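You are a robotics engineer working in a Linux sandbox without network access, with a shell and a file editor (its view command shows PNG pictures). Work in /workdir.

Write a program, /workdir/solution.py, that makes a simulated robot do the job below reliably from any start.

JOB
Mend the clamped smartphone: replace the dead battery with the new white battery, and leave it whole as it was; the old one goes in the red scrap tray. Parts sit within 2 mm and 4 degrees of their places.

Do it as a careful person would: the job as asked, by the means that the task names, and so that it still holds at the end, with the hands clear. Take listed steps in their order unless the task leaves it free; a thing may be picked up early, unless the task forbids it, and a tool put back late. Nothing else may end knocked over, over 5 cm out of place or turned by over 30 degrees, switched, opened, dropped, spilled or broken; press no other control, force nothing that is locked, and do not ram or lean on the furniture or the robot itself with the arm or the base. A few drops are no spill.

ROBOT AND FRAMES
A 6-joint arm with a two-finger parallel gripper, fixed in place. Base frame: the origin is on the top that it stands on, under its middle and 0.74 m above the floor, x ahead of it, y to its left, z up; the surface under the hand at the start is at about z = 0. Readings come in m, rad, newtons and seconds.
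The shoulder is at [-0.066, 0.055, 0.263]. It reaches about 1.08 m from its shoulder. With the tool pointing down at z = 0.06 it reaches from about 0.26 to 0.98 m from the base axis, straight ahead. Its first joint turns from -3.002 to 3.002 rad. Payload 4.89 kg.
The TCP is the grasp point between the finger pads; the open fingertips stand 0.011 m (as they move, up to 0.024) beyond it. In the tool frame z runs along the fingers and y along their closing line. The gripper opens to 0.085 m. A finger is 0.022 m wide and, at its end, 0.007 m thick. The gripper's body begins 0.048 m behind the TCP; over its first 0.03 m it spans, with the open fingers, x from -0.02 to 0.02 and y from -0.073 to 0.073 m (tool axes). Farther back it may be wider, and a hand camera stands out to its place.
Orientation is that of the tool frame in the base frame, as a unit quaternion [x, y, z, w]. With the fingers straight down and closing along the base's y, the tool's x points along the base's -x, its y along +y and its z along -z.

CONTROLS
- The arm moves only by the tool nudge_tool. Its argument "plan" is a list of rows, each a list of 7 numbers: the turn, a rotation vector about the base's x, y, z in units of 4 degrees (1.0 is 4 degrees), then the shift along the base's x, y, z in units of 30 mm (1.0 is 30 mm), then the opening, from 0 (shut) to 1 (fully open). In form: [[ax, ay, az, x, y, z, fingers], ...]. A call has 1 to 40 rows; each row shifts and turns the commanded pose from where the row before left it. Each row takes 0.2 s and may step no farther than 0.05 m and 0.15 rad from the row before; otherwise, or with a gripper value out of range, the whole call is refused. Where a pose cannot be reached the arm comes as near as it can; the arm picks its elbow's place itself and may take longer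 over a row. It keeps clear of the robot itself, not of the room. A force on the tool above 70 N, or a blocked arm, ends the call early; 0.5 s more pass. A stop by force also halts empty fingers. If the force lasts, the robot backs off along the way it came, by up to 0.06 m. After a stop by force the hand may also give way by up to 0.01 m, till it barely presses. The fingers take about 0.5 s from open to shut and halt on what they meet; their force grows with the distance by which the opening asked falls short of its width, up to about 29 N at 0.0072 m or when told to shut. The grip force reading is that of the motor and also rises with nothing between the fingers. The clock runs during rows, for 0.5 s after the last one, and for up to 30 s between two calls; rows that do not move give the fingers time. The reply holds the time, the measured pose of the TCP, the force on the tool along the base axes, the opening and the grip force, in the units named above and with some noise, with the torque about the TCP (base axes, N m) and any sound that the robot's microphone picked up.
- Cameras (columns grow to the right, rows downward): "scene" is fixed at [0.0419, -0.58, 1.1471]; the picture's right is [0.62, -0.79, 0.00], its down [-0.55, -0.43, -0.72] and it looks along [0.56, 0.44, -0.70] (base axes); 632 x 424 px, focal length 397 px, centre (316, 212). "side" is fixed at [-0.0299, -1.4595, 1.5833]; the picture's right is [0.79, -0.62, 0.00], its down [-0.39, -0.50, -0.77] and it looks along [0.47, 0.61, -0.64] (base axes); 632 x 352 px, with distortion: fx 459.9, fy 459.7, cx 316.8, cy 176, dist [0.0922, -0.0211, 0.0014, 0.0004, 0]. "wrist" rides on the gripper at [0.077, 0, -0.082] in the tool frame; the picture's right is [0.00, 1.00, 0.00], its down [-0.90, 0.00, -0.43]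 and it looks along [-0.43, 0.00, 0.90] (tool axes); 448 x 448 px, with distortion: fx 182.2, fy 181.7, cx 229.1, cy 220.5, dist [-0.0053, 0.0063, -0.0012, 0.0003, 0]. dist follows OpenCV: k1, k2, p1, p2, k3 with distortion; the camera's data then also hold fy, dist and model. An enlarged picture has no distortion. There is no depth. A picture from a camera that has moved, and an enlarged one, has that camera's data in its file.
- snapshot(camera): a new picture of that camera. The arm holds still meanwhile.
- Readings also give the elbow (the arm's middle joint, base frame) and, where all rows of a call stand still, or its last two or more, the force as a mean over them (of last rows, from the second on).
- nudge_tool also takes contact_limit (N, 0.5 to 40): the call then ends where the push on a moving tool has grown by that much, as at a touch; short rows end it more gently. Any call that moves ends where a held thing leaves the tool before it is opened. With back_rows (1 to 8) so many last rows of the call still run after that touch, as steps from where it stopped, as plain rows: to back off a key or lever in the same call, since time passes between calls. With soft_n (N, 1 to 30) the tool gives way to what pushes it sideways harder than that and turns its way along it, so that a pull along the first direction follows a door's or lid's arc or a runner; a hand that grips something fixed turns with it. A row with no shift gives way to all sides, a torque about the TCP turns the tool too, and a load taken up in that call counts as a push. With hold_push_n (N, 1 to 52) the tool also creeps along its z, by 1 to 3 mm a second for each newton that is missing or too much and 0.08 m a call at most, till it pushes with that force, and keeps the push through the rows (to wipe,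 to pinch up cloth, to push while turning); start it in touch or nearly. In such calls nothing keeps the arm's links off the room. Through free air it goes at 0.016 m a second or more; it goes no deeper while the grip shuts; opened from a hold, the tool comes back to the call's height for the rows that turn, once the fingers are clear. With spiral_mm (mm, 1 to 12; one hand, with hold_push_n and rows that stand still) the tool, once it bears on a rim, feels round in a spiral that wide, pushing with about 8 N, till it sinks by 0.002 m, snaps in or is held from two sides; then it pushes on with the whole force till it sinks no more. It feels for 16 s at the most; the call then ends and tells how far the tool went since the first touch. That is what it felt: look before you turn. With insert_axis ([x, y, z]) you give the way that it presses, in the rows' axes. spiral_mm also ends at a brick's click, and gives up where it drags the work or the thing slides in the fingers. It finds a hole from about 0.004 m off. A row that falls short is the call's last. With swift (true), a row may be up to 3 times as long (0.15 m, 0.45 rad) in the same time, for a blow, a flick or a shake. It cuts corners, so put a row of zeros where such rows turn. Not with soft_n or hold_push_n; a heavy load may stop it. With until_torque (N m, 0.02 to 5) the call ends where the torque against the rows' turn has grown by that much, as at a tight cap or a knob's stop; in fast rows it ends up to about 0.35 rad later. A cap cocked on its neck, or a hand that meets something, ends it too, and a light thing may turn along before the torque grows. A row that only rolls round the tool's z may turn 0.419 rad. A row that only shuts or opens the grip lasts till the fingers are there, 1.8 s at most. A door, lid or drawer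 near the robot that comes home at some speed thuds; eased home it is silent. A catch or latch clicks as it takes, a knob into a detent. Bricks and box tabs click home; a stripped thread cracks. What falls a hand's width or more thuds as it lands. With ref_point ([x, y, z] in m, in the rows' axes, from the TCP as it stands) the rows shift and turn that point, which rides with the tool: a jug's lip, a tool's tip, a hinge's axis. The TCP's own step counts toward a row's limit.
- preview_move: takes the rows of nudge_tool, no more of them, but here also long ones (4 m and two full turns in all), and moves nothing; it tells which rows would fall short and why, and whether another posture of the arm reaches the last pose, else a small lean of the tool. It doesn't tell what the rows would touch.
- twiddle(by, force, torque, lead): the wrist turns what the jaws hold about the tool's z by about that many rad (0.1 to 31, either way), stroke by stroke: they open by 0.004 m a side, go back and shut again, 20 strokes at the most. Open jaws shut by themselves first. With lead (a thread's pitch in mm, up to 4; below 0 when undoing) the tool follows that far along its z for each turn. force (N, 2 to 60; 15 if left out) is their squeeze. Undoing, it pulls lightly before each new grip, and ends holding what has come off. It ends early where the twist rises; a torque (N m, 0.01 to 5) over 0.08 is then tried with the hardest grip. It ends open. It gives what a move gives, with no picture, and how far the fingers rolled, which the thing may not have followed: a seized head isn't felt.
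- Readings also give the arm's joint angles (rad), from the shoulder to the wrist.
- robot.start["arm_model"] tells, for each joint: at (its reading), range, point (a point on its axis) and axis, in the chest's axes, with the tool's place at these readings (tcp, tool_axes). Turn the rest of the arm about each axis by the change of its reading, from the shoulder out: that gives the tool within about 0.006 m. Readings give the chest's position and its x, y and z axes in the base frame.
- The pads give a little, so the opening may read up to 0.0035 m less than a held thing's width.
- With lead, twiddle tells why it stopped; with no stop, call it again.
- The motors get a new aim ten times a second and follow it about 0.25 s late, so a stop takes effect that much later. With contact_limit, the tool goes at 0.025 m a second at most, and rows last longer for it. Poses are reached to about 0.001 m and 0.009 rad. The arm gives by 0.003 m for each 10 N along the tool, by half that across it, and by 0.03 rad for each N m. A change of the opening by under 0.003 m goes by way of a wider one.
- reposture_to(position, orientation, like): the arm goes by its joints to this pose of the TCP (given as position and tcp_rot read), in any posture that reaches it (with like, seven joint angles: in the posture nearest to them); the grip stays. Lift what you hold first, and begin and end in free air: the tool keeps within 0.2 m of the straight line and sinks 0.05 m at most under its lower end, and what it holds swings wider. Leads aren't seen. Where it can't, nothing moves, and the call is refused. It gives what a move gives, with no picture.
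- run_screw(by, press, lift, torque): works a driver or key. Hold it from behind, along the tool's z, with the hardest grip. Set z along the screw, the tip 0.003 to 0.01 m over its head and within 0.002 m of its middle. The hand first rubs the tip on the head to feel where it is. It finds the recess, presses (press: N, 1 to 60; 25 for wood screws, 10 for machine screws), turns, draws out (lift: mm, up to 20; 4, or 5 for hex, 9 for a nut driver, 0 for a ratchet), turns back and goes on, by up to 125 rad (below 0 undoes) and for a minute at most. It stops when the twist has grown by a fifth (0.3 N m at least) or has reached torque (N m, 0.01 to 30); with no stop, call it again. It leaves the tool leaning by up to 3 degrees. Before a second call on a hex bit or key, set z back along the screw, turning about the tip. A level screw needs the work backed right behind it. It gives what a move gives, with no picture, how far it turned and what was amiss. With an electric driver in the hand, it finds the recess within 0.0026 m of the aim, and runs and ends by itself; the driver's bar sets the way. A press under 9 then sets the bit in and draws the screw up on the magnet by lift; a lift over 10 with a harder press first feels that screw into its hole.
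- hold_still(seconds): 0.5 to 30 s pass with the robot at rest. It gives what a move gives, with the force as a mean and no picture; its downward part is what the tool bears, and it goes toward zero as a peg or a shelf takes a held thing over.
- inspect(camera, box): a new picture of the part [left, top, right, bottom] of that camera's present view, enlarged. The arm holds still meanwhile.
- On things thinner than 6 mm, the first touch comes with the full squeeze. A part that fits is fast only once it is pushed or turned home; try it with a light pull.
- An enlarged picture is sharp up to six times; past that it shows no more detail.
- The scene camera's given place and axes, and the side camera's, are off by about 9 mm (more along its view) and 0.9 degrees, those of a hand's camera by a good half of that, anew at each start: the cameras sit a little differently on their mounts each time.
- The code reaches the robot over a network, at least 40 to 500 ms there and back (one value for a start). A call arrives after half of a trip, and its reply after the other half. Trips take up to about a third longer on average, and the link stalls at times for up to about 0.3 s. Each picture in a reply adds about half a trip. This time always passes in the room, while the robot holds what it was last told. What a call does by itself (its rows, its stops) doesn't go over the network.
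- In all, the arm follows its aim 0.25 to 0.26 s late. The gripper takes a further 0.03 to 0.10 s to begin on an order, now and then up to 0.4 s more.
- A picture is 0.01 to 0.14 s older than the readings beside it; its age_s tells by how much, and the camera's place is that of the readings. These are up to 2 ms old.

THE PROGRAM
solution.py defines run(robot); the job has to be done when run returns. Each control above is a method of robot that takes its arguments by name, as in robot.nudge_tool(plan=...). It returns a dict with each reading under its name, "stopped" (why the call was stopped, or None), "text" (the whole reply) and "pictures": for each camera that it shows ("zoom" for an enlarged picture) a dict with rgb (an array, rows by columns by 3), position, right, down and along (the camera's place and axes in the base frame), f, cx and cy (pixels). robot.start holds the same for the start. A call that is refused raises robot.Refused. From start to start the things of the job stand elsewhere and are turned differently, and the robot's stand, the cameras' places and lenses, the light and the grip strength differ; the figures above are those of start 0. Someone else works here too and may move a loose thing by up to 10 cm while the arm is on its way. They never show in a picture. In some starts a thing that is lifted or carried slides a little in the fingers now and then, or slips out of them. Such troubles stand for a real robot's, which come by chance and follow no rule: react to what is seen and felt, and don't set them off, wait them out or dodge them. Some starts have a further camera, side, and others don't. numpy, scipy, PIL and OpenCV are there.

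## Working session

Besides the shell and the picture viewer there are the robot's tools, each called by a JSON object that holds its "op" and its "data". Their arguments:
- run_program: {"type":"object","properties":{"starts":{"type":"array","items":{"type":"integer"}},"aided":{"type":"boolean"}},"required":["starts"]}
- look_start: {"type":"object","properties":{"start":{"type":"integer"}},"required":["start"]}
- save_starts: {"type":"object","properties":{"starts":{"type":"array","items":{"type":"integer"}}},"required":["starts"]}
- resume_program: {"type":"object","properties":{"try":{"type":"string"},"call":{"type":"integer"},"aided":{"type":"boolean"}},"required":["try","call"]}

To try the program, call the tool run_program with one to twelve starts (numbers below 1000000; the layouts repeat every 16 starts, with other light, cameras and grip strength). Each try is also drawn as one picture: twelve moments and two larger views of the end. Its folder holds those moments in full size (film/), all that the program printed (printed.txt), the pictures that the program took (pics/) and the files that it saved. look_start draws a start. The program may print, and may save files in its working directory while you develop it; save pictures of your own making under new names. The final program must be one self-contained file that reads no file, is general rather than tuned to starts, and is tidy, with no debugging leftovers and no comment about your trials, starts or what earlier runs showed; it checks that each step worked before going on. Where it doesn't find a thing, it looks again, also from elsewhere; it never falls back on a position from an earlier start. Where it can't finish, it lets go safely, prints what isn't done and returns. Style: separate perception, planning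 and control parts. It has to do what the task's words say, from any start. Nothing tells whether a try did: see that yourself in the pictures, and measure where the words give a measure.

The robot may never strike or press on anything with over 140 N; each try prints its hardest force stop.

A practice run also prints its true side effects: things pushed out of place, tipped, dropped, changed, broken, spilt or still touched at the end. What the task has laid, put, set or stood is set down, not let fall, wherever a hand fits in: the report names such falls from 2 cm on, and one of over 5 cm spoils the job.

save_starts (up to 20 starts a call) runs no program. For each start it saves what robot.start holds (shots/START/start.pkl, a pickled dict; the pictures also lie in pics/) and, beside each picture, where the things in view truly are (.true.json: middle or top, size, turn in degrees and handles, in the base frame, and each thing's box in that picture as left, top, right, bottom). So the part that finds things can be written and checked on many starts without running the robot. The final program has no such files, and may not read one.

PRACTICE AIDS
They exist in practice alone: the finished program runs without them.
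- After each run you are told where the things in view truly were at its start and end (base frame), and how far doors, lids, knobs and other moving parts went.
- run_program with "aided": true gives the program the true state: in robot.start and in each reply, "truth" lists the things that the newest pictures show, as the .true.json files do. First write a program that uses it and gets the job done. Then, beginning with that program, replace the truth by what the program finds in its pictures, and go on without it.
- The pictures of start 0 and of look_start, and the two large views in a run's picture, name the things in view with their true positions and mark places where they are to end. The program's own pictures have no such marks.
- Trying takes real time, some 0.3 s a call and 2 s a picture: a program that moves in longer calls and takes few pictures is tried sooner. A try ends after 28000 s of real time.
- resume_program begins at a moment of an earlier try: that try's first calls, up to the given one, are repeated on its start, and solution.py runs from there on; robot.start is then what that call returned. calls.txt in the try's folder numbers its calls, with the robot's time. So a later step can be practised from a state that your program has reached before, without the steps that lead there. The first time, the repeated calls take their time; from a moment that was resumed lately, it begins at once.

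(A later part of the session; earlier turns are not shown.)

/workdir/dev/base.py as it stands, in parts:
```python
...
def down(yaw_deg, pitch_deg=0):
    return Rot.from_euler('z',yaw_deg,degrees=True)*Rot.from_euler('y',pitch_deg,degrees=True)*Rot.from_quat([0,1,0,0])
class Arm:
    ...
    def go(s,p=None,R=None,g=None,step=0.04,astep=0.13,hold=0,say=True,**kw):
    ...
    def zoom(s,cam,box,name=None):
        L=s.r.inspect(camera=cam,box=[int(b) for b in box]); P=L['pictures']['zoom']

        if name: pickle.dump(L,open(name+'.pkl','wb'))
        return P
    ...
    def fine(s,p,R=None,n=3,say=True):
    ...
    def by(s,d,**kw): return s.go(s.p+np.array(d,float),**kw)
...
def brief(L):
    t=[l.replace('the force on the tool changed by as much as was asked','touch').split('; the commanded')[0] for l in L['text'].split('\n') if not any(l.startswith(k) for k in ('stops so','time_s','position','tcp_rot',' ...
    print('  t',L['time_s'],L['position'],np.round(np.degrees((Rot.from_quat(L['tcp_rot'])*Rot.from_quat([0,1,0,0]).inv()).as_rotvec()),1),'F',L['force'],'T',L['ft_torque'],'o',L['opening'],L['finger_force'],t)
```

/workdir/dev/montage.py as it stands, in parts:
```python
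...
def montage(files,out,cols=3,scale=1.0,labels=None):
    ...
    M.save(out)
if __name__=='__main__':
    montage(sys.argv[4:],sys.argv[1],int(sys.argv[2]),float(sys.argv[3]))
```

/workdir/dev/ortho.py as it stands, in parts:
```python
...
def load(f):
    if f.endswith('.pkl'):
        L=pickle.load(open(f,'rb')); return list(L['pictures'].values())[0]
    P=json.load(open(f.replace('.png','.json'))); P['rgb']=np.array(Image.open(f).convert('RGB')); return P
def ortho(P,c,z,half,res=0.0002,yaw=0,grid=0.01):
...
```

```bash
cd /workdir; cat >> dev/base.py <<'E'
def look(a,name,c,half,yaw,pitch,dist,g=1):
    R=down(yaw,pitch); c=np.array(c,float)
    al=R.apply([-0.43,0,0.9027]); cam=c-al*dist
    cam=cam+R.apply([-0.9027,0,-0.43])*dist*0.12
    p=cam-R.apply([0.077,0,-0.082])
    L=a.go(p,R,g=g,hold=1,say=False)
    if L['stopped']: brief(L)
    R=Rot.from_quat(L['tcp_rot']); cam=np.array(L['position'])+R.apply([0.077,0,-0.082])
    X=np.array([[c[0]+i*half[0],c[1]+j*half[1],c[2]] for i in(-1,1) for j in(-1,1)])
    d=R.inv().apply(X-cam); z=d@[-0.43,0,0.9027]; u=229+182*d[:,1]/z; v=220+182*(d@[-0.9027,0,-0.43])/z
    m=np.array([u.min()+u.max(),v.min()+v.max()])/2; h=min(223,max(np.ptp(u),np.ptp(v))/2+4); m=np.clip(m,h,448-h)
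    a.zoom('wrist',[m[0]-h,m[1]-h,m[0]+h,m[1]+h],name)
VIEWS=[(90,0,0.17),(90,20,0.16),(135,0,0.16),(180,0,0.15),(90,-10,0.2),(45,10,0.15),(0,0,0.15),(0,20,0.15),(60,0,0.14)]
E
cat > dev/e9.py <<'E'
def run(robot):
    a=Arm(robot)
    a.go([0.44,0.33,0.32],down(0),say=False)
    a.go([0.46,0.25,0.15],down(90),say=False)
    for i,v in enumerate(VIEWS): look(a,f'A{i}',[0.404,0.28,0.033],(0.05,0.09),*v)
    a.go([0.5,0.3,0.12],down(74),say=False)
    for i,v in enumerate(VIEWS): look(a,f'B{i}',[0.556,0.323,0.019],(0.042,0.05),v[0],v[1],v[2]-0.02)
    a.go([0.404,0.272,0.09],down(90),g=0.05/0.085,say=False)
    a.fine([0.404,0.272,0.0585],say=False)
    brief(a.go(g=0,hold=3,say=False))
    brief(a.by([0,0,0.018],step=0.005,say=False))
    a.zoom('wrist',[64,100,384,420],'H0')
    brief(a.go([0.46,0.08,0.0765],say=False))
    a.zoom('wrist',[64,100,384,420],'H1')
    a.go([0.46,0.08,0.040],say=False)
    brief(a.go([0.46,0.08,0.025],step=0.001,contact_limit=3,say=False))
    brief(a.go(g=0.05/0.085,hold=2,say=False))
    a.by([0,0,0.07],say=False)
    look(a,'C0',[0.46,0.088,0.008],(0.045,0.085),90,0,0.17)
    for i,v in enumerate(VIEWS): look(a,f'D{i}',[0.404,0.29,0.030],(0.04,0.07),v[0],v[1],v[2]-0.015)
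    a.go([0.404,0.30,0.10],down(90,0),g=0.03/0.085,say=False)
    a.fine([0.3855,0.331,0.0552],say=False)
    brief(a.go(g=0,hold=3,say=False))
    brief(a.by([0,0,0.012],step=0.004,say=False))
    a.zoom('wrist',[134,190,284,340],'H2')
    brief(a.go([0.55,0.14,0.067],say=False))
    a.zoom('wrist',[134,190,284,340],'H3')
    a.go([0.55,0.14,0.032],say=False)
    brief(a.go([0.55,0.14,0.02],step=0.001,contact_limit=3,say=False))
    brief(a.go(g=0.03/0.085,hold=2,say=False))
    a.by([0,0,0.06],say=False)
    for i,v in enumerate(VIEWS): look(a,f'E{i}',[0.568,0.137,0.002],(0.038,0.03),v[0],v[1],v[2]-0.01)
    a.go([0.404,0.30,0.10],down(90,0),say=False)
    look(a,'F0',[0.404,0.29,0.030],(0.04,0.07),90,0,0.15)
E
cat dev/base.py dev/e9.py > solution.py
```

```text
(no output)
```

{"op": "run_program", "data": {"starts": [0]}}

```text
start 0: the program ran to its end; ended at 137 s after 108 calls; force stops 0; side effects: none; picture: runs/011_start0/film.png
truly, at the start (base frame, m): white battery middle [0.557, 0.326, 0.017], turned -16.0 degrees; camera cover plate middle [0.404, 0.328, 0.032], turned 0.0 degrees; green back cover middle [0.404, 0.28, 0.036], turned 0.0 degrees; red scrap tray top [0.73, 0.222, 0.003], turned -32.0 degrees; leaflet middle [0.304, 0.515, 0.133], turned 8.0 degrees; amber tape roll middle [-0.016, 0.575, 0.01], turned 0.0 degrees
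truly, at the end (base frame, m): white battery middle [0.557, 0.326, 0.017], turned -16.0 degrees; camera cover plate middle [0.567, 0.136, 0.004], turned 0.0 degrees; green back cover middle [0.462, 0.087, 0.011], turned 0.0 degrees; dead battery middle [0.404, 0.275, 0.028], turned 0.0 degrees; red scrap tray top [0.73, 0.222, 0.003], turned -32.0 degrees; battery rest middle [0.555, 0.32, 0.007], turned -16.0 degrees; leaflet middle [0.304, 0.515, 0.133], turned 8.0 degrees; red scrap tray middle [0.73, 0.222, 0.012], turned -32.0 degrees
  t 60.1 [0.4038, 0.2712, 0.0585] [-0.1 -0.1 90.2] F [0.5, -0.2, 0.0] T [0.02, 0.02, 0.0] o 0.0306 28.4 ['mean force: [0.81, -0.34, 0.28]']
  t 61.6 [0.4045, 0.2706, 0.0756] [-0.1 -0.1 90.2] F [-0.1, -0.5, -0.8] T [0.0, -0.02, 0.04] o 0.0306 28.3 ['heard: pop']
  t 63.8 [0.4582, 0.0783, 0.0753] [-0.3 -0.  90.1] F [-0.6, -0.2, -0.9] T [0.01, -0.01, 0.01] o 0.0306 28.9 []
  t 67.2 [0.4616, 0.0785, 0.0335] [-0.1 -0.1 90.2] F [-0.9, -0.6, 0.8] T [-0.02, -0.01, -0.01] o 0.0306 28.7 ['stopped in row 8: touch']
  t 68.7 [0.4617, 0.0785, 0.0335] [-0.1 -0.1 90.2] F [0.3, -0.1, -0.6] T [0.0, 0.01, -0.02] o 0.0504 0.1 ['mean force: [-0.09, -0.06, 0.04]']
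  t 102.2 [0.3858, 0.3307, 0.0566] [-0.5 -0.1 89.8] F [2.3, 0.5, 0.2] T [0.0, -0.08, 0.0] o 0.015 28.3 ['mean force: [2.2, 0.0, 0.53]']
  t 103.7 [0.383, 0.3305, 0.0676] [-0.4  0.1 89.8] F [0.4, 0.2, -1.1] T [-0.01, 0.03, 0.0] o 0.015 28.6 ['heard: pop']
  t 106.3 [0.5476, 0.1382, 0.0658] [-0.4  0.1 89.8] F [0.3, 0.6, -0.5] T [-0.02, 0.02, -0.01] o 0.015 28.9 []
  t 109.4 [0.5491, 0.139, 0.0278] [-0.4  0.1 89.8] F [-0.5, -0.1, 0.2] T [0.0, -0.01, -0.02] o 0.015 29.1 ['stopped in row 6: touch']
  t 110.9 [0.5491, 0.139, 0.0277] [-0.4  0.1 89.8] F [0.2, -0.3, -0.1] T [-0.03, -0.01, -0.02] o 0.0299 0.0 ['mean force: [-0.03, -0.17, 0.08]']
```

```bash
cd /workdir; python3 - <<'E'
import sys; sys.path.insert(0,'/workdir/dev')
from ortho import *; from montage import montage
R='/workdir/runs/011_start0/'
montage([ortho(load(R+'B0.pkl'),(0.552,0.3175),0.019,(0.036,0.052),0.00015,yaw=-16),ortho(load(R+'E0.pkl'),(0.564,0.133),0.0012,(0.036,0.028),0.00015),ortho(load(R+'F0.pkl'),(0.401,0.277),0.030,(0.04,0.078),0.00022)],'/workdir/dev/m1.png',3)
E
```

```text
(no output)
```

View /workdir/dev/m1.png

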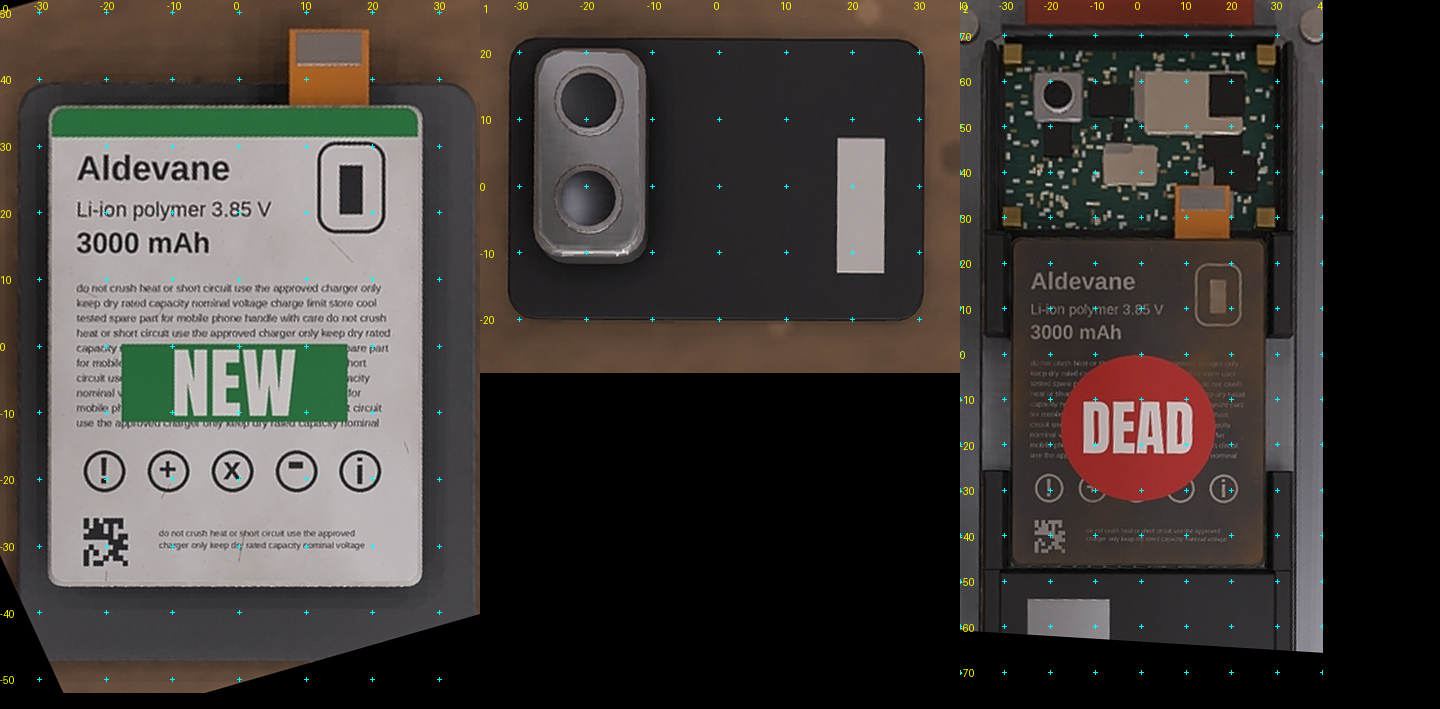

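```bash
cd /workdir; cat > dev/vis.py <<'E'
from dataclasses import dataclass, field, replace
import cv2
import numpy as np
from scipy.spatial.transform import Rotation

MM = 0.001

def pose(position=(0, 0, 0), rotation=None):
    T = np.eye(4)
    T[:3, 3] = position
    if rotation is not None:
        T[:3, :3] = rotation
    return T

def turn(rotvec):
    return cv2.Rodrigues(np.asarray(rotvec, float))[0]

def flat_pose(position, yaw):
    return pose(position, turn([0, 0, yaw]))

def twist(v):
    return pose(v[:3], turn(v[3:]))

def apply(T, points):
    return np.asarray(points, float) @ T[:3, :3].T + T[:3, 3]

inv = np.linalg.inv

BRIGHT, DARK = (0.58, 0.58, 0.58), (-0.58, -0.58, -0.58)
GREEN, RED = (-0.8, 0.8, 0.0), (0.8, -0.8, 0.0)

@dataclass(frozen=True)
class Shape:
    x: float
    y: float
    width: float
    length: float
    radius: float
    z: float
    depth: float
    colour: tuple
    contrast: tuple = None
    sides: str = "lrtb"

    def outline(self, spacing):
        a, b, r = self.width / 2 - self.radius, self.length / 2 - self.radius, self.radius
        points, normals = [], []
        for k, side in enumerate("rtlb"):
            n = np.array([np.cos(k * np.pi / 2), np.sin(k * np.pi / 2)])
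            t = np.array([-n[1], n[0]])
            out, half = (a, b) if k % 2 == 0 else (b, a)
            if side not in self.sides:
                continue
            count = int(2 * half / spacing)
            for s in (np.arange(count) - (count - 1) / 2) * spacing:
                points.append(n * (out + r) + t * s)
                normals.append(n)
            count = int(round(np.pi / 2 * r / spacing))
            for angle in (np.arange(count) + 0.5) / max(count, 1) * np.pi / 2:
                m = n * np.cos(angle) + t * np.sin(angle)
                points.append(n * out + t * half + m * r)
                normals.append(m)
        return np.array(points) + [self.x, self.y], np.array(normals)

class Edges:
    def __init__(self, shapes, spacing=1.5, counts=None):
        rows = []
        for k, s in enumerate(shapes):
            if s.contrast is None:
                continue
            for p, n in zip(*s.outline(spacing)):
                rows.append([*p, s.z, *n, 0, s.depth, *s.contrast, k])
        rows = np.array(rows)
        self.points, self.normals = rows[:, :3] * MM, rows[:, 3:6]
        self.depth, self.contrast, self.shape = rows[:, 6] * MM, rows[:, 7:10], rows[:, 10].astype(int)

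class View:
    def __init__(self, picture, mount=np.eye(4)):
        axes = np.column_stack([picture["right"], picture["down"], picture["along"]])
        self.given = pose(picture["position"], Rotation.from_matrix(axes).as_matrix())
        self.camera = self.given @ mount
        self.rgb = np.asarray(picture["rgb"], np.float32)
        self.f, self.centre = float(picture["f"]), np.array([picture["cx"], picture["cy"]], float)

    def project(self, points, camera=None):
        camera = self.camera if camera is None else camera
        local = (points - camera[:3, 3]) @ camera[:3, :3]
        return local[..., :2] / np.maximum(local[..., 2:], 1e-3) * self.f + self.centre

    def sample(self, pixels):
        pixels = np.asarray(pixels - OFF, np.float32)
        return cv2.remap(self.rgb, pixels[..., 0], pixels[..., 1], cv2.INTER_CUBIC, borderMode=cv2.BORDER_REPLICATE)
OFF=0.0

def match_edges(view, edges, T, reach):
    eye = apply(inv(T), view.camera[:3, 3])
    facing = np.einsum("ij,ij->i", eye - edges.points, edges.normals) > 0
    keep = ~(facing & (edges.depth > 0))
    world = apply(T, edges.points)
    normals = edges.normals @ T[:3, :3].T
    uv = view.project(world)
    tangent = view.project(world + np.cross(T[:3, 2], normals) * MM) - uv
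    across = np.column_stack([tangent[:, 1], -tangent[:, 0]])
    across /= np.linalg.norm(across, axis=1, keepdims=True)
    scale = np.einsum("ij,ij->i", view.project(world + normals * MM) - uv, across)
    across *= np.sign(scale)[:, None]
    scale = np.abs(scale)
    h, w = view.rgb.shape[:2]
    keep &= (uv > 4).all(1) & (uv < [w - 5, h - 5]).all(1)
    span = max(reach * np.median(scale), 2.5)
    steps = np.arange(-np.ceil(span) - 2, np.ceil(span) + 2.1, 0.5)
    line = uv[:, None] + across[:, None] * steps[:, None]
    profile = sum(view.sample(line + tangent[:, None] * s) for s in (-0.5, -0.25, 0, 0.25, 0.5)) / 5
    level = np.einsum("ijk,ik->ij", profile, edges.contrast).astype(np.float32)
    level = cv2.GaussianBlur(level, (9, 1), 1.4)
    fall = level[:, :-2] - level[:, 2:]
    steps = steps[1:-1]
    peak = (fall[:, 1:-1] >= fall[:, :-2]) & (fall[:, 1:-1] > fall[:, 2:])
    score = np.where(peak, fall[:, 1:-1], 0) * np.exp(-0.5 * (steps[1:-1] / span) ** 2)
    best = score.argmax(1) + 1
    i = np.arange(len(uv))
    a, b, c = fall[i, best - 1], fall[i, best], fall[i, best + 1]
    shift = steps[best] + 0.25 * (a - c) / np.minimum(a - 2 * b + c, -1e-6)
    found = keep & (score.max(1) > 0) & (b > 4)
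    return dict(keep=keep,found=found, pixel=uv + across * shift[:, None], across=across, scale=scale, strength=b)
E
cat > dev/ba.py <<'E'
import sys; sys.path.insert(0,'/workdir/dev')
import vis
from vis import *
from ortho import load
from scipy.optimize import least_squares
np.set_printoptions(precision=3,suppress=True,linewidth=170)
R='/workdir/runs/011_start0/'
c=(0,0,0)
M={'A':[Shape(0,0,72,147.6,7,0,8,c,GREEN),Shape(0,-8,32,32,16,14,14,c,(0.8,-0.8,0)),Shape(-18.5,57.5,8,8,4,3,0,c,DARK),Shape(-18.5,43,8,8,4,3,0,c,DARK),Shape(-18.5,50,18,32,1,0,0,c,(0.8,-0.8,0))],
   'B':[Shape(0,0,56,72,2,0,5,c,BRIGHT),Shape(0,33.5,55,4.3,0,0,0,c,GREEN,'b'),Shape(0,-5.5,33.8,11.5,0,0,0,c,GREEN),Shape(17.2,23.5,3.4,7.4,0,0,0,c,DARK)]+[Shape(x,-18.7,6.2,6.2,3.1,0,0,c,DARK) for x in (-19.7,-10.1,-0.5,9.1,18.7)],
   'E':[Shape(0,0,61.5,41.5,3.5,0,1,c,DARK),Shape(21.5,-4,7,20,0,0,0,c,BRIGHT),Shape(-18.5,2,16,29,4,6,6,c,BRIGHT),Shape(-18.5,9.3,8,8,4,6,0,c,DARK),Shape(-18.5,-5.2,8,8,4,6,0,c,DARK)],
   'D':[Shape(0,0,55,71.5,2,0,5,c,BRIGHT),Shape(0,-5.5,32,32,16,0,0,c,RED),Shape(0,-5.5,24,11.5,0,0,0,c,BRIGHT,'l')],
   'P':[Shape(21.5,-4,7,20,0,0,0,c,BRIGHT),Shape(-18.5,2,16,29,4,6,6,c,BRIGHT),Shape(-18.5,9.3,8,8,4,6,0,c,DARK),Shape(-18.5,-5.2,8,8,4,6,0,c,DARK)]}
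T={'A':flat_pose((0.404,0.28,0.033),0),'B':flat_pose((0.555,0.32,0.019),np.radians(-16)),'E':flat_pose((0.567,0.136,0.001),0),'D':flat_pose((0.404,0.269,0.030),0),'P':flat_pose((0.404,0.328,0.030),0)}
V={k:[View(load(R+f'{k if k!="P" else "D"}{i}.pkl')) for i in range(9)] for k in M}
mount=np.eye(4); intr=np.zeros(3)
def setcam():
    for k in V:
        for v in V[k]:
            if not hasattr(v,'f0'): v.f0=v.f; v.c0=v.centre.copy()
            v.camera=v.given@mount; v.f=v.f0*(1+intr[0]); v.centre=v.c0+intr[1:]
def run(keys,reach,geo=False,intrinsics=False,zfree=False,fixmount=False):
    global mount,intr
    E={k:Edges(M[k]) for k in keys}
    m={k:[match_edges(v,E[k],T[k],reach) for v in V[k]] for k in keys}
    ng={k:len(M[k])*5 for k in keys}
    def unpack(x):
        mt=mount@twist(x[:6]); it=intr+x[6:9]*[1,1000,1000]; o=9; Ts={};G={}
        for k in keys:
            Ts[k]=T[k]@twist([x[o],x[o+1],x[o+2],0,0,x[o+3]]); o+=4
            G[k]=x[o:o+ng[k]].reshape(-1,5); o+=ng[k]
        return mt,it,Ts,G
    def res(x,split=False):
        mt,it,Ts,G=unpack(x); out=[];sp={}
        for k in keys:
            e=E[k]; g=G[k][e.shape]
            P=e.points+np.c_[g[:,0]+e.normals[:,0]*g[:,2]/2,g[:,1]+e.normals[:,1]*g[:,3]/2,g[:,4]]
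            W=apply(Ts[k],P); sp[k]=[]
            for v,mm in zip(V[k],m[k]):
                f=mm['found']; cam=v.given@mt; loc=(W[f]-cam[:3,3])@cam[:3,:3]
                uv=loc[:,:2]/loc[:,2:]*v.f0*(1+it[0])+v.c0+it[1:]
                r=np.einsum('ij,ij->i',uv-mm['pixel'][f],mm['across'][f])/mm['scale'][f]; out.append(r); sp[k].append((r,e.shape[f]))
        if split: return sp
        w=np.r_[np.full(6,1e6 if fixmount else 1.),np.full(3,1. if intrinsics else 1e6)]
        for k in keys:
            g=np.full((len(M[k]),5),30. if geo else 1e6); g[0,[0,1,4]]=1e6
            for j,s in enumerate(M[k]):
                if s.z==0 and s.depth==0: g[j,4]=1e6
            w=np.r_[w,1,1,1 if zfree else 1e6,1,g.ravel()]
        return np.r_[np.concatenate(out),w*x]
    n=9+sum(4+ng[k] for k in keys); x=np.zeros(n)
    for it in range(6):
        r=res(x); J=np.array([(res(x+np.eye(n)[i]*1e-6)-r)/1e-6 for i in range(n)]).T
        w=1/(1+(r/max(reach*0.15,0.12))**2); w[-n:]=1
        x-=np.linalg.solve(J.T@(J*w[:,None]),J.T@(r*w))
    sp=res(x,True); mount,intr,Ts,G=unpack(x); T.update(Ts); setcam()
    for k in keys:
        M[k]=[replace(s,x=s.x+g[0],y=s.y+g[1],width=s.width+g[2],length=s.length+g[3],z=s.z+g[4],radius=min(s.radius,(s.width+g[2])/2,(s.length+g[3])/2)) for s,g in zip(M[k],G[k]*1000)]
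    return sp
def report(sp):
    print('mount',mount[:3,3]*1000,np.degrees(Rotation.from_matrix(mount[:3,:3]).as_rotvec()),'intr',intr)
    for k in sp:
        print(k,T[k][:3,3]*1000,np.degrees(np.arctan2(T[k][1,0],T[k][0,0])).round(2),'mad/view',np.array([np.median(np.abs(r)) for r,_ in sp[k]]))
        r=np.concatenate([a for a,_ in sp[k]]); sh=np.concatenate([a for _,a in sp[k]])
        for j,s in enumerate(M[k]): print('   ',np.array([s.x,s.y,s.width,s.length,s.z]).round(2),'mad',np.median(np.abs(r[sh==j])).round(3),'n',(sh==j).sum())
if __name__=='__main__':
    setcam()
    for reach in (7,5,3,2,1): sp=run(['A'],reach)
    report(sp)
    for reach in (2,1.5,1): run(list('BEDP'),reach,fixmount=True)
    for reach in (1,0.7,0.7): sp=run(list(M),reach,geo=True,zfree=True)
    report(sp)
    for reach in (0.7,0.7): sp=run(list(M),reach,geo=True,zfree=True,intrinsics=True)
    report(sp)
    import pickle; pickle.dump((mount,intr,T,M),open('/workdir/dev/ba.pkl','wb'))
E
time python3 dev/ba.py
```

```text
mount [-4.484  0.682  0.367] [-0.365  0.2   -0.181] intr [-0.  0. -0.]
A [404.715 279.195  33.   ] -0.05 mad/view [0.135 0.268 0.132 0.144 0.157 0.139 0.192 0.249 0.293]
    [ -0.   -0.   72.  147.6  -0. ] mad 0.148 n 2223
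    [-0. -8. 32. 32. 14.] mad 0.145 n 439
    [-18.5  57.5   8.    8.    3. ] mad 0.345 n 144
    [-18.5  43.    8.    8.    3. ] mad 0.523 n 144
    [-18.5  50.   18.   32.   -0. ] mad 0.347 n 576
mount [-4.541  0.727  0.418] [-0.223  0.264 -0.446] intr [ 0. -0.  0.]
A [404.572 279.205  31.049] 0.31 mad/view [0.119 0.105 0.083 0.058 0.058 0.046 0.045 0.093 0.091]
    [ -0.    -0.    72.67 149.61  -0.  ] mad 0.078 n 2255
    [-0.05 -8.07 31.91 32.18 15.14] mad 0.079 n 439
    [-18.19  57.54   7.77   7.83   5.11] mad 0.052 n 144
    [-18.2   43.42   7.75   7.81   5.11] mad 0.046 n 144
    [-18.22  50.75  18.39  32.94   0.16] mad 0.1 n 576
B [555.602 319.424  18.434] -15.49 mad/view [0.135 0.038 0.098 0.133 0.051 0.037 0.084 0.131 0.058]
    [-0.    0.   56.47 72.57  0.  ] mad 0.065 n 1279
    [ 2.11 33.43 55.    4.35  0.45] mad 0.097 n 315
    [-0.07 -5.82 33.94 11.71  0.71] mad 0.09 n 522
    [17.39 23.12  3.45  7.35  1.01] mad 0.094 n 108
    [-19.55 -19.09   6.26   6.22   0.81] mad 0.068 n 108
    [ -9.94 -19.09   6.27   6.21   0.83] mad 0.071 n 108
    [ -0.33 -19.09   6.26   6.21   0.88] mad 0.073 n 108
    [  9.28 -19.09   6.26   6.22   0.9 ] mad 0.077 n 108
    [ 18.8  -19.09   6.27   6.21   0.93] mad 0.079 n 108
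E [567.543 135.557   1.257] 0.19 mad/view [0.102 0.121 0.046 0.018 0.089 0.061 0.079 0.132 0.031]
    [-0.    0.   62.39 42.26  0.  ] mad 0.065 n 971
    [21.63 -4.08  7.07 20.13  0.66] mad 0.039 n 306
    [-18.1    2.09  16.16  29.97   5.27] mad 0.057 n 322
    [-18.09   9.04   7.88   7.89   6.59] mad 0.062 n 144
    [-18.1   -5.04   7.89   7.9    6.6 ] mad 0.065 n 144
D [404.68  267.766  30.684] 0.3 mad/view [0.072 0.072 0.118 0.167 0.129 0.042 0.065 0.173 0.167]
    [ 0.    0.   54.85 71.39  0.  ] mad 0.124 n 1259
    [-0.04 -5.59 33.79 31.53 -0.31] mad 0.082 n 630
    [-0.01 -5.02 24.   11.5  -0.37] mad 0.05 n 63
P [404.47  327.277  30.58 ] 0.38 mad/view [0.034 0.07  0.048 0.095 0.049 0.023 0.069 0.232 0.1  ]
    [21.5  -4.    7.12 20.26  0.  ] mad 0.056 n 306
    [-18.27   2.19  16.11  30.21   4.7 ] mad 0.07 n 279
    [-18.26   9.17   7.84   7.85   6.06] mad 0.057 n 144
    [-18.27  -4.93   7.84   7.84   6.09] mad 0.049 n 144
mount [-4.614  0.693  0.729] [-0.235  0.258 -0.57 ] intr [-0.007 -0.366 -0.259]
A [404.56  279.247  31.223] 0.45 mad/view [0.106 0.087 0.084 0.068 0.041 0.055 0.037 0.069 0.118]
    [ -0.    -0.    72.91 150.09  -0.  ] mad 0.07 n 2255
    [-0.05 -8.13 32.01 32.28 15.06] mad 0.082 n 439
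    [-18.26  57.73   7.8    7.86   5.08] mad 0.052 n 144
    [-18.27  43.56   7.78   7.83   5.05] mad 0.05 n 144
    [-18.29  50.93  18.47  33.07   0.07] mad 0.09 n 576
B [555.611 319.404  18.466] -15.36 mad/view [0.122 0.051 0.083 0.146 0.042 0.033 0.089 0.112 0.076]
    [-0.    0.   56.67 72.85  0.  ] mad 0.066 n 1294
    [ 0.23 33.53 55.    4.3   0.43] mad 0.103 n 324
    [-0.07 -5.86 34.07 11.76  0.64] mad 0.093 n 522
    [17.47 23.21  3.46  7.38  0.92] mad 0.063 n 108
    [-19.63 -19.18   6.28   6.24   0.72] mad 0.073 n 108
    [ -9.98 -19.17   6.29   6.23   0.74] mad 0.071 n 108
    [ -0.33 -19.18   6.29   6.23   0.79] mad 0.071 n 108
    [  9.31 -19.18   6.28   6.24   0.82] mad 0.075 n 108
    [ 18.88 -19.18   6.29   6.23   0.86] mad 0.078 n 108
E [567.571 135.52    1.2  ] 0.31 mad/view [0.083 0.116 0.061 0.05  0.058 0.049 0.052 0.171 0.022]
    [-0.    0.   62.67 42.45  0.  ] mad 0.068 n 985
    [21.72 -4.1   7.1  20.23  0.64] mad 0.04 n 306
    [-18.18   2.08  16.2   30.12   5.31] mad 0.058 n 322
    [-18.18   9.09   7.91   7.93   6.58] mad 0.062 n 144
    [-18.18  -5.06   7.91   7.94   6.59] mad 0.067 n 144
D [404.734 267.705  30.806] 0.43 mad/view [0.078 0.061 0.133 0.153 0.073 0.041 0.066 0.173 0.175]
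    [ 0.    0.   55.01 71.61  0.  ] mad 0.11 n 1274
    [-0.05 -5.64 33.9  31.59 -0.43] mad 0.083 n 630
    [-0.05 -5.36 24.02 11.5  -0.48] mad 0.049 n 63
P [404.484 327.439  30.593] 0.51 mad/view [0.044 0.074 0.051 0.085 0.03  0.023 0.074 0.226 0.127]
    [21.5  -4.    7.15 20.36  0.  ] mad 0.05 n 306
    [-18.45   2.19  16.17  30.33   4.76] mad 0.07 n 279
    [-18.44   9.2    7.86   7.88   6.12] mad 0.062 n 144
    [-18.45  -4.96   7.86   7.87   6.12] mad 0.051 n 144
real	0m40.182s
user	0m47.373s
sys	0m0.593s
```

```bash
cd /workdir; cat > dev/ba2.py <<'E'
import ba,pickle
from ba import *
ba.mount,ba.intr,T_,M_=pickle.load(open('/workdir/dev/ba.pkl','rb')); T.update(T_); M.update(M_); setcam()
for k in 'ABEP':
  e=Edges(M[k])
  for i,v in enumerate(V[k]):
    Tk=T[k].copy()
    for it in range(2):
        m=match_edges(v,e,Tk,0.7); f=m['found']
        def res(x): return np.einsum('ij,ij->i',v.project(apply(Tk@twist(x),e.points[f]))-m['pixel'][f],m['across'][f])/m['scale'][f]
        s=least_squares(res,np.zeros(6),loss='cauchy',f_scale=0.1,x_scale=1e-3); Tk=Tk@twist(s.x)
    D=inv(T[k])@Tk
    print(k,i,D[:3,3]*1000,np.degrees(Rotation.from_matrix(D[:3,:3]).as_rotvec()),'mad',np.median(np.abs(s.fun)).round(3),'px/mm',np.median(m['scale']).round(1),'f',v.f0)
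E
cd dev; python3 ba2.py
```

```text
A 0 [ 0.073  0.152 -0.072] [ 0.089 -0.112 -0.017] mad 0.037 px/mm 2.3 f 403.0
A 1 [ 0.094 -0.009 -0.112] [-0.063  0.077  0.018] mad 0.037 px/mm 2.3 f 376.6
A 2 [-0.021  0.097 -0.234] [ 0.13   0.063 -0.009] mad 0.031 px/mm 2.0 f 338.1
A 3 [ 0.065 -0.113  0.098] [0.003 0.128 0.038] mad 0.03 px/mm 2.0 f 307.3
A 4 [-0.059  0.152 -0.22 ] [ 0.044 -0.126 -0.04 ] mad 0.031 px/mm 2.3 f 499.4
A 5 [-0.053 -0.028  0.083] [ 0.087 -0.079 -0.016] mad 0.033 px/mm 2.1 f 323.2
A 6 [-0.011  0.054 -0.005] [-0.065  0.05  -0.001] mad 0.032 px/mm 2.1 f 310.7
A 7 [-0.004 -0.189  0.012] [ 0.047  0.049 -0.004] mad 0.034 px/mm 2.3 f 346.2
A 8 [-0.157 -0.002  0.173] [ 0.086 -0.15   0.02 ] mad 0.032 px/mm 1.9 f 281.1
B 0 [-0.189 -0.076 -0.192] [ 0.22  -0.009 -0.033] mad 0.017 px/mm 4.3 f 631.9
B 1 [ 0.096 -0.039 -0.017] [-0.042  0.315 -0.013] mad 0.017 px/mm 4.2 f 581.1
B 2 [-0.053 -0.098 -0.116] [ 0.203 -0.18  -0.047] mad 0.023 px/mm 3.3 f 459.8
B 3 [-0.022  0.174 -0.025] [-0.016 -0.012 -0.016] mad 0.03 px/mm 3.6 f 467.6
B 4 [-0.178  0.169 -0.379] [ 0.264 -0.154 -0.092] mad 0.023 px/mm 4.0 f 734.6
B 5 [-0.009 -0.078  0.073] [0.162 0.116 0.023] mad 0.019 px/mm 3.3 f 421.6
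B 6 [-0.037  0.097  0.223] [0.01  0.126 0.013] mad 0.018 px/mm 3.6 f 478.6
B 7 [ 0.276  0.026 -0.067] [-0.024  0.179 -0.013] mad 0.014 px/mm 4.1 f 524.9
B 8 [-0.03   0.074  0.229] [ 0.272  0.012 -0.003] mad 0.018 px/mm 3.4 f 403.0
E 0 [-0.114 -0.063  0.158] [ 0.019 -0.179 -0.008] mad 0.014 px/mm 5.0 f 790.5
E 1 [ 0.179 -0.036  0.106] [-0.074  0.032 -0.022] mad 0.017 px/mm 5.4 f 798.1
E 2 [ 0.032  0.089 -0.006] [ 0.022 -0.081 -0.005] mad 0.011 px/mm 4.2 f 650.9
E 3 [-0.001  0.046  0.052] [ 0.044  0.08  -0.003] mad 0.013 px/mm 5.2 f 748.4
E 4 [-0.035 -0.085 -0.104] [ 0.006 -0.207 -0.047] mad 0.013 px/mm 4.9 f 914.2
E 5 [ 0.024  0.076 -0.021] [ 0.009 -0.145 -0.033] mad 0.011 px/mm 4.5 f 598.2
E 6 [ 0.095  0.013 -0.039] [-0.058 -0.109 -0.01 ] mad 0.027 px/mm 5.6 f 746.7
E 7 [-0.065 -0.223  0.158] [-0.057 -0.002  0.009] mad 0.012 px/mm 5.2 f 726.6
E 8 [-0.017  0.003 -0.055] [-0.066 -0.173 -0.012] mad 0.01 px/mm 4.6 f 565.4
P 0 [ 0.014 -0.116  0.275] [ 0.109 -0.103 -0.059] mad 0.015 px/mm 2.8 f 481.6
P 1 [ 0.09  -0.016  0.104] [-0.207  0.325  0.044] mad 0.016 px/mm 3.0 f 446.9
P 2 [-0.033 -0.07  -0.022] [ 0.     0.037 -0.009] mad 0.015 px/mm 2.4 f 395.4
P 3 [0.006 0.249 0.035] [ 0.335 -0.071 -0.132] mad 0.019 px/mm 2.6 f 363.2
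P 4 [-0.035  0.117 -0.127] [ 0.112 -0.148 -0.037] mad 0.016 px/mm 2.8 f 594.3
P 5 [-0.009 -0.009 -0.033] [-0.122  0.022 -0.008] mad 0.019 px/mm 2.7 f 363.6
P 6 [ 0.145 -0.044 -0.331] [-0.102 -0.134 -0.079] mad 0.016 px/mm 2.9 f 363.3
P 7 [ 0.253 -0.029 -0.149] [-0.117  0.005  0.012] mad 0.014 px/mm 3.2 f 400.8
P 8 [-0.185 -0.082  0.293] [ 0.046 -0.012  0.008] mad 0.024 px/mm 2.3 f 327.1
```

```bash
cd /workdir; sed -i 's/def look(a,name,c,half,yaw,pitch,dist,g=1):/def look(a,name,c,half,yaw,pitch,dist,g=1,off=(0,0,0)):/; s/    p=cam-R.apply(\[0.077,0,-0.082\])/    p=cam-R.apply([0.077,0,-0.082])+off/' dev/base.py
sed -e 's/for i,v in enumerate(VIEWS): look(a,f.\(.\){i}.,\(\[[^]]*\]\),\(([^)]*)\),.*/for i,o in enumerate(OFFS): look(a,f"\1{i+9}",\2,\3,90,0,0.16,off=o)/' dev/e9.py > dev/e10.py
echo "OFFS=[(0.06,0.0,0),(-0.06,0,0),(-0.05,0.06,0.0),(0.05,0.06,0),(0,0.07,0.05),(0.08,0.02,0.07),(-0.07,0.02,0.07),(0,0.03,-0.02)]" >> dev/e10.py; grep -n OFFS dev/e10.py | cut -c1-150; cat dev/base.py dev/e10.py > solution.py
```

```text
5:    for i,o in enumerate(OFFS): look(a,f"A{i+9}",[0.404,0.28,0.033],(0.05,0.09),90,0,0.16,off=o)
7:    for i,o in enumerate(OFFS): look(a,f"B{i+9}",[0.556,0.323,0.019],(0.042,0.05),90,0,0.16,off=o)
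20:    for i,o in enumerate(OFFS): look(a,f"D{i+9}",[0.404,0.29,0.030],(0.04,0.07),90,0,0.16,off=o)
32:    for i,o in enumerate(OFFS): look(a,f"E{i+9}",[0.568,0.137,0.002],(0.038,0.03),90,0,0.16,off=o)
35:OFFS=[(0.06,0.0,0),(-0.06,0,0),(-0.05,0.06,0.0),(0.05,0.06,0),(0,0.07,0.05),(0.08,0.02,0.07),(-0.07,0.02,0.07),(0,0.03,-0.02)]
```

{"op": "run_program", "data": {"starts": [0], "aided": true}}

```text
start 0: the program ran to its end; ended at 110 s after 100 calls; force stops 0; side effects: none; picture: runs/012_start0/film.png
truly, at the start (base frame, m): white battery middle [0.557, 0.326, 0.017], turned -16.0 degrees; camera cover plate middle [0.404, 0.328, 0.032], turned 0.0 degrees; green back cover middle [0.404, 0.28, 0.036], turned 0.0 degrees; red scrap tray top [0.73, 0.222, 0.003], turned -32.0 degrees; leaflet middle [0.304, 0.515, 0.133], turned 8.0 degrees; amber tape roll middle [-0.016, 0.575, 0.01], turned 0.0 degrees
truly, at the end (base frame, m): white battery middle [0.557, 0.326, 0.017], turned -16.0 degrees; camera cover plate middle [0.56, 0.135, 0.004], turned 0.0 degrees; green back cover middle [0.459, 0.086, 0.011], turned 0.0 degrees; dead battery middle [0.404, 0.275, 0.028], turned 0.0 degrees; red scrap tray top [0.73, 0.222, 0.003], turned -32.0 degrees; battery rest middle [0.555, 0.32, 0.007], turned -16.0 degrees; leaflet middle [0.304, 0.515, 0.133], turned 8.0 degrees; red scrap tray middle [0.73, 0.222, 0.012], turned -32.0 degrees
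  t 46.9 [0.4039, 0.2719, 0.0598] [ 0.4  0.1 90. ] F [0.5, -0.6, 1.3] T [0.02, 0.17, -0.01] o 0.0309 28.7 ['mean force: [-0.15, -0.22, 0.49]']
  t 48.4 [0.4045, 0.2709, 0.0779] [ 0.1 -0.  90. ] F [0.5, -0.7, -0.7] T [0.01, -0.01, 0.02] o 0.0309 28.6 ['heard: pop']
  t 50.5 [0.4587, 0.0782, 0.0768] [-0.1  0.4 90. ] F [-0.3, -0.2, 0.1] T [-0.03, -0.02, -0.01] o 0.0309 28.8 []
  t 54.0 [0.4585, 0.0786, 0.0347] [ 0.1  0.4 90. ] F [0.0, -0.1, -1.3] T [0.01, -0.01, -0.03] o 0.0309 28.8 ['stopped in row 8: touch']
  t 55.5 [0.4593, 0.0775, 0.0348] [ 0.   0.4 90. ] F [0.2, 0.6, 0.0] T [0.0, -0.01, 0.06] o 0.0499 0.0 ['mean force: [0.11, -0.07, 0.09]']
  t 81.1 [0.3859, 0.3309, 0.0553] [ 0.4  0.1 90. ] F [2.5, -0.3, -0.2] T [0.0, -0.07, 0.03] o 0.0149 29.3 ['mean force: [0.58, 0.01, 0.4]']
  t 82.6 [0.3844, 0.3309, 0.0669] [ 0.5  0.3 90.2] F [-0.5, 0.4, 0.6] T [0.02, 0.03, -0.01] o 0.0149 28.1 ['heard: pop']
  t 85.5 [0.5513, 0.1393, 0.0672] [ 0.5  0.3 90.2] F [-1.1, -0.8, -0.2] T [0.02, -0.01, 0.0] o 0.0001 21.9 ['stopped in row 7: the held thing left the tool']
  t 88.2 [0.5503, 0.1391, 0.0305] [ 0.5  0.3 90.2] F [0.0, 0.0, 0.3] T [0.0, -0.03, -0.03] o 0.0001 22.4 ['stopped in row 4: touch']
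  t 89.7 [0.5495, 0.1398, 0.0307] [ 0.5  0.3 90.2] F [-0.3, -0.6, -0.4] T [0.0, 0.01, 0.01] o 0.0301 0.1 ['mean force: [0.2, -0.19, 0.23]']
```

```bash
cd /workdir/dev; cat > ba3.py <<'E'
import ba,pickle
from ba import *
ba.mount,_,T_,M_=pickle.load(open('/workdir/dev/ba.pkl','rb')); T.update(T_); M.update(M_)
R2='/workdir/runs/012_start0/'
for k in 'ABDP': V[k]+=[View(load(R2+f'{k if k!="P" else "D"}{i}.pkl')) for i in range(9,17)]
setcam()
for reach in (2,1.5,1,0.7,0.7): sp=run(list(M),reach,geo=True,zfree=True)
report(sp)
pickle.dump((ba.mount,ba.intr,T,M),open('/workdir/dev/ba3.pkl','wb'))
for reach in (0.7,0.7): sp=run(list(M),reach,geo=True,zfree=True,intrinsics=True)
print('mount',ba.mount[:3,3]*1000,np.degrees(Rotation.from_matrix(ba.mount[:3,:3]).as_rotvec()),'intr',ba.intr,T['A'][:3,3],M['A'][0].width)
E
python3 ba3.py | cut -c1-150
```

```text
mount [-4.275  0.604  1.435] [-0.228  0.14  -0.175] intr [ 0. -0. -0.]
A [404.61  279.167  31.53 ] 0.01 mad/view [0.101 0.084 0.111 0.055 0.027 0.076 0.163 0.085 0.147 0.115 0.041 0.033 0.064 0.073 0.167 0.04  0.071]
    [ -0.    -0.    72.   148.07  -0.  ] mad 0.077 n 3783
    [-0.06 -7.99 31.72 31.79 14.89] mad 0.076 n 790
    [-18.03  57.     7.66   7.76   4.96] mad 0.052 n 272
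    [-18.03  42.98   7.68   7.75   5.  ] mad 0.056 n 272
    [-18.01  50.03  18.22  32.41   0.28] mad 0.109 n 1078
B [555.548 319.489  18.508] -15.8 mad/view [0.123 0.049 0.126 0.075 0.04  0.062 0.14  0.159 0.077 0.032 0.038 0.088 0.113 0.085 0.02  0.072 0.121]
    [-0.    0.   55.93 71.98  0.  ] mad 0.065 n 2254
    [ 4.75 33.24 55.    4.47  0.45] mad 0.068 n 561
    [-0.05 -5.77 33.67 11.63  0.59] mad 0.082 n 986
    [17.3  22.99  3.43  7.29  0.74] mad 0.06 n 204
    [-19.39 -18.96   6.19   6.17   0.7 ] mad 0.069 n 204
    [ -9.85 -18.96   6.19   6.17   0.7 ] mad 0.07 n 204
    [ -0.32 -18.96   6.19   6.17   0.7 ] mad 0.07 n 204
    [  9.22 -18.96   6.18   6.18   0.71] mad 0.066 n 204
    [ 18.68 -18.96   6.18   6.17   0.72] mad 0.068 n 204
E [567.533 135.607   1.318] -0.09 mad/view [0.065 0.126 0.033 0.041 0.057 0.075 0.106 0.113 0.052]
    [-0.    0.   61.94 41.96  0.  ] mad 0.068 n 971
    [21.46 -4.06  7.02 19.98  0.66] mad 0.039 n 306
    [-17.98   2.09  16.02  29.73   5.23] mad 0.064 n 322
    [-17.96   8.97   7.84   7.85   6.56] mad 0.066 n 144
    [-17.97  -5.01   7.84   7.86   6.56] mad 0.069 n 144
D [404.564 267.97   30.652] -0.02 mad/view [0.073 0.057 0.161 0.114 0.103 0.047 0.126 0.205 0.163 0.103 0.097 0.07  0.097 0.058 0.151 0.105 0.261]
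    [ 0.    0.   54.49 70.88  0.  ] mad 0.123 n 2220
    [-0.03 -5.56 33.58 31.3  -0.45] mad 0.091 n 1122
    [ 0.05 -4.24 23.96 11.5  -0.55] mad 0.051 n 119
P [404.559 327.144  30.442] 0.02 mad/view [0.043 0.028 0.108 0.109 0.075 0.044 0.121 0.234 0.119 0.057 0.04  0.032 0.168 0.066 0.053 0.021 0.316]
    [21.5  -4.    7.07 20.11  0.  ] mad 0.062 n 578
    [-18.05   2.1   15.99  29.9    4.73] mad 0.074 n 504
    [-18.04   9.05   7.78   7.79   6.06] mad 0.072 n 272
    [-18.05  -4.96   7.78   7.78   6.09] mad 0.071 n 272
mount [-4.42   0.391  1.239] [-0.222  0.14  -0.181] intr [ 0.001 -0.412 -0.635] [0.405 0.279 0.032] 72.00361708004682
```

```bash
cd /workdir/dev; cat > t1.py <<'E'
import pickle
from ba import *
for i in range(16):
    try: s=pickle.load(open(f'/workdir/shots/{i}/start.pkl','rb'))
    except: continue
    tool=pose(s['position'],Rotation.from_quat(s['tcp_rot']).as_matrix()); N=inv(tool)@View(s['pictures']['wrist']).given
    if i==0: N0=N
    p=s['pictures']['wrist']; print(i,N[:3,3]*1000,np.degrees(Rotation.from_matrix(N0[:3,:3].T@N[:3,:3]).as_rotvec()),p['f'],p['cx'],p['cy'],p['rgb'].shape,p['rgb'].mean((0,1)))
mount,_,T_,M_=pickle.load(open('/workdir/dev/ba3.pkl','rb'))
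print(list(pickle.load(open(R+'H0.pkl','rb')).keys()))
for run_ in ('011','012'):
 for n,k,g in (('H0','A',(0,-0.008,0.0255)),('H1','A',(0,-0.008,0.0255)),('H2','E',(-0.018,0.002,0.025)),('H3','E',(-0.018,0.002,0.025))):
    v=View(load(f'/workdir/runs/{run_}_start0/'+n+'.pkl'),mount); tool=v.given@inv(N0); e=Edges(M_[k][:2] if k=='A' else M_[k])
    Tk=flat_pose(tool[:3,3]-g,0)
    for reach in (3,2,1,0.7):
        m=match_edges(v,e,Tk,reach); f=m['found']
        def res(x): return np.einsum('ij,ij->i',v.project(apply(Tk@twist(x),e.points[f]))-m['pixel'][f],m['across'][f])/m['scale'][f]
        s=least_squares(res,np.zeros(6),loss='cauchy',f_scale=0.1*reach,x_scale=1e-3); Tk=Tk@twist(s.x)
    print(run_,n,'grip centre in tool',apply(inv(tool)@Tk,[g[0],g[1],0])*1000,np.degrees(Rotation.from_matrix(Tk[:3,:3]).as_rotvec()),np.median(np.abs(s.fun)))
E
python3 t1.py
```

```text
0 [ 76.4  -0.6 -81.7] [0. 0. 0.] 182.2 229.1 220.5 (448, 448, 3) [108.707  79.882  60.783]
1 [ 75.7   1.3 -78.9] [ 0.084 -0.063  0.16 ] 182.2 229.1 220.5 (448, 448, 3) [130.649 101.616  76.716]
2 [ 76.999  -0.654 -81.7  ] [ 0.038 -0.043 -0.004] 182.2 229.1 220.5 (448, 448, 3) [103.45   81.118  63.153]
3 [ 77.663  -0.3   -81.545] [-0.015  0.001  0.145] 182.2 229.1 220.5 (448, 448, 3) [127.253 103.597  79.076]
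4 [ 76.3   0.8 -81.9] [-0.146 -0.092  0.115] 182.2 229.1 220.5 (448, 448, 3) [118.562  92.317  70.973]
5 [ 77.9  -1.  -81.4] [-0.051 -0.11   0.118] 182.2 229.1 220.5 (448, 448, 3) [143.847 119.326  96.789]
6 [ 77.2  -0.7 -81.8] [-0.087 -0.086  0.05 ] 182.2 229.1 220.5 (448, 448, 3) [119.107  98.146  79.117]
7 [ 76.2   0.5 -81.6] [ 0.049 -0.032  0.078] 182.2 229.1 220.5 (448, 448, 3) [138.583 108.38   83.395]
8 [ 77.4  -0.6 -81.8] [ 0.051 -0.016  0.126] 182.2 229.1 220.5 (448, 448, 3) [111.875  95.166  80.421]
9 [ 77.9  -0.1 -81.8] [ 0.023 -0.06   0.093] 182.2 229.1 220.5 (448, 448, 3) [159.882 127.411  97.909]
10 [ 76.9  -0.9 -81.9] [0.023 0.027 0.096] 182.2 229.1 220.5 (448, 448, 3) [149.466 121.494 104.025]
11 [ 76.7   1.  -81.6] [ 0.018 -0.037  0.101] 182.2 229.1 220.5 (448, 448, 3) [144.18  104.298  76.654]
13 [ 77.3   1.  -81.8] [-0.015 -0.018  0.092] 182.2 229.1 220.5 (448, 448, 3) [139.911 114.042  90.615]
14 [ 77.8  -0.8 -81.9] [ 0.044 -0.009  0.058] 182.2 229.1 220.5 (448, 448, 3) [115.436  95.124  80.277]
15 [ 77.464   0.    -81.745] [-0.107 -0.108  0.048] 182.2 229.1 220.5 (448, 448, 3) [126.389  98.011  72.884]
['stopped', 'text', '1.40 times; it has an f, cx and cy of its own', 'pictures']
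011 H0 grip centre in tool [-1.487 -0.723 27.04 ] [-0.023 -0.052 -0.056] 0.029854994451830937
011 H1 grip centre in tool [-1.432 -0.705 26.993] [-0.065  0.046 -0.018] 0.027378363917489983
011 H2 grip centre in tool [ 0.136 -0.506 26.283] [0.201 0.332 0.04 ] 0.04670096945459794
011 H3 grip centre in tool [ 0.045 -0.506 26.436] [ 0.048  0.133 -0.092] 0.025451458268441963
012 H0 grip centre in tool [-0.753 -0.846 28.265] [-0.039 -0.321 -0.058] 0.026261341256428462
012 H1 grip centre in tool [-0.688 -0.812 28.204] [-0.35  -0.104  0.049] 0.03340654658414237
012 H2 grip centre in tool [ 0.599 -0.552 25.083] [0.079 0.261 0.102] 0.02686771890592589
012 H3 grip centre in tool [-20.337   2.684  50.902] [ 4.411 28.033  0.117] 0.377458749069692
```

```bash
cd /workdir; cat > dev/e11.py <<'E'
def run(robot):
    a=Arm(robot); log=[]
    def rec(tag):
        L0=a.last; L=robot.hold_still(seconds=0.5); P=robot.inspect(camera='wrist',box=[100,100,300,300])['pictures']['zoom']
        log.append((tag,a.p.copy(),a.R.as_matrix(),{k:v for k,v in L0.items() if k!='pictures'},L,{k:v for k,v in P.items() if k!='rgb'}))
    rec('start')
    a.by([0,0,0.06],say=False); rec('up')
    a.go([0.50,0.20,0.30],say=False); rec('a')
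    for p,y in (([0.48,0.18,0.15],0),([0.48,0.18,0.15],90),([0.48,0.18,0.15],150),([0.65,0.1,0.12],90),([0.65,0.1,0.12],0),([0.40,0.18,0.10],90),([0.40,0.18,0.10],30)):
        a.go(p,down(y),say=False); rec('b')
    a.go([0.40,0.18,0.10],down(90),say=False); rec('c')
    for d in [(0.0003,0,0)]*6+[(-0.0003,0,0)]*6+[(0,0.0003,0)]*5+[(0,0,-0.001)]*6:
        a.by(d,say=False); L=a.last; print(np.round(a.p*1000,1),np.round((np.array(L['position'])-a.p)*1000,1),L['joint angles'],L['tcp_rot'])
    pickle.dump(log,open('log.pkl','wb'))
E
cat dev/base.py dev/e11.py > solution.py
```

```text
(no output)
```

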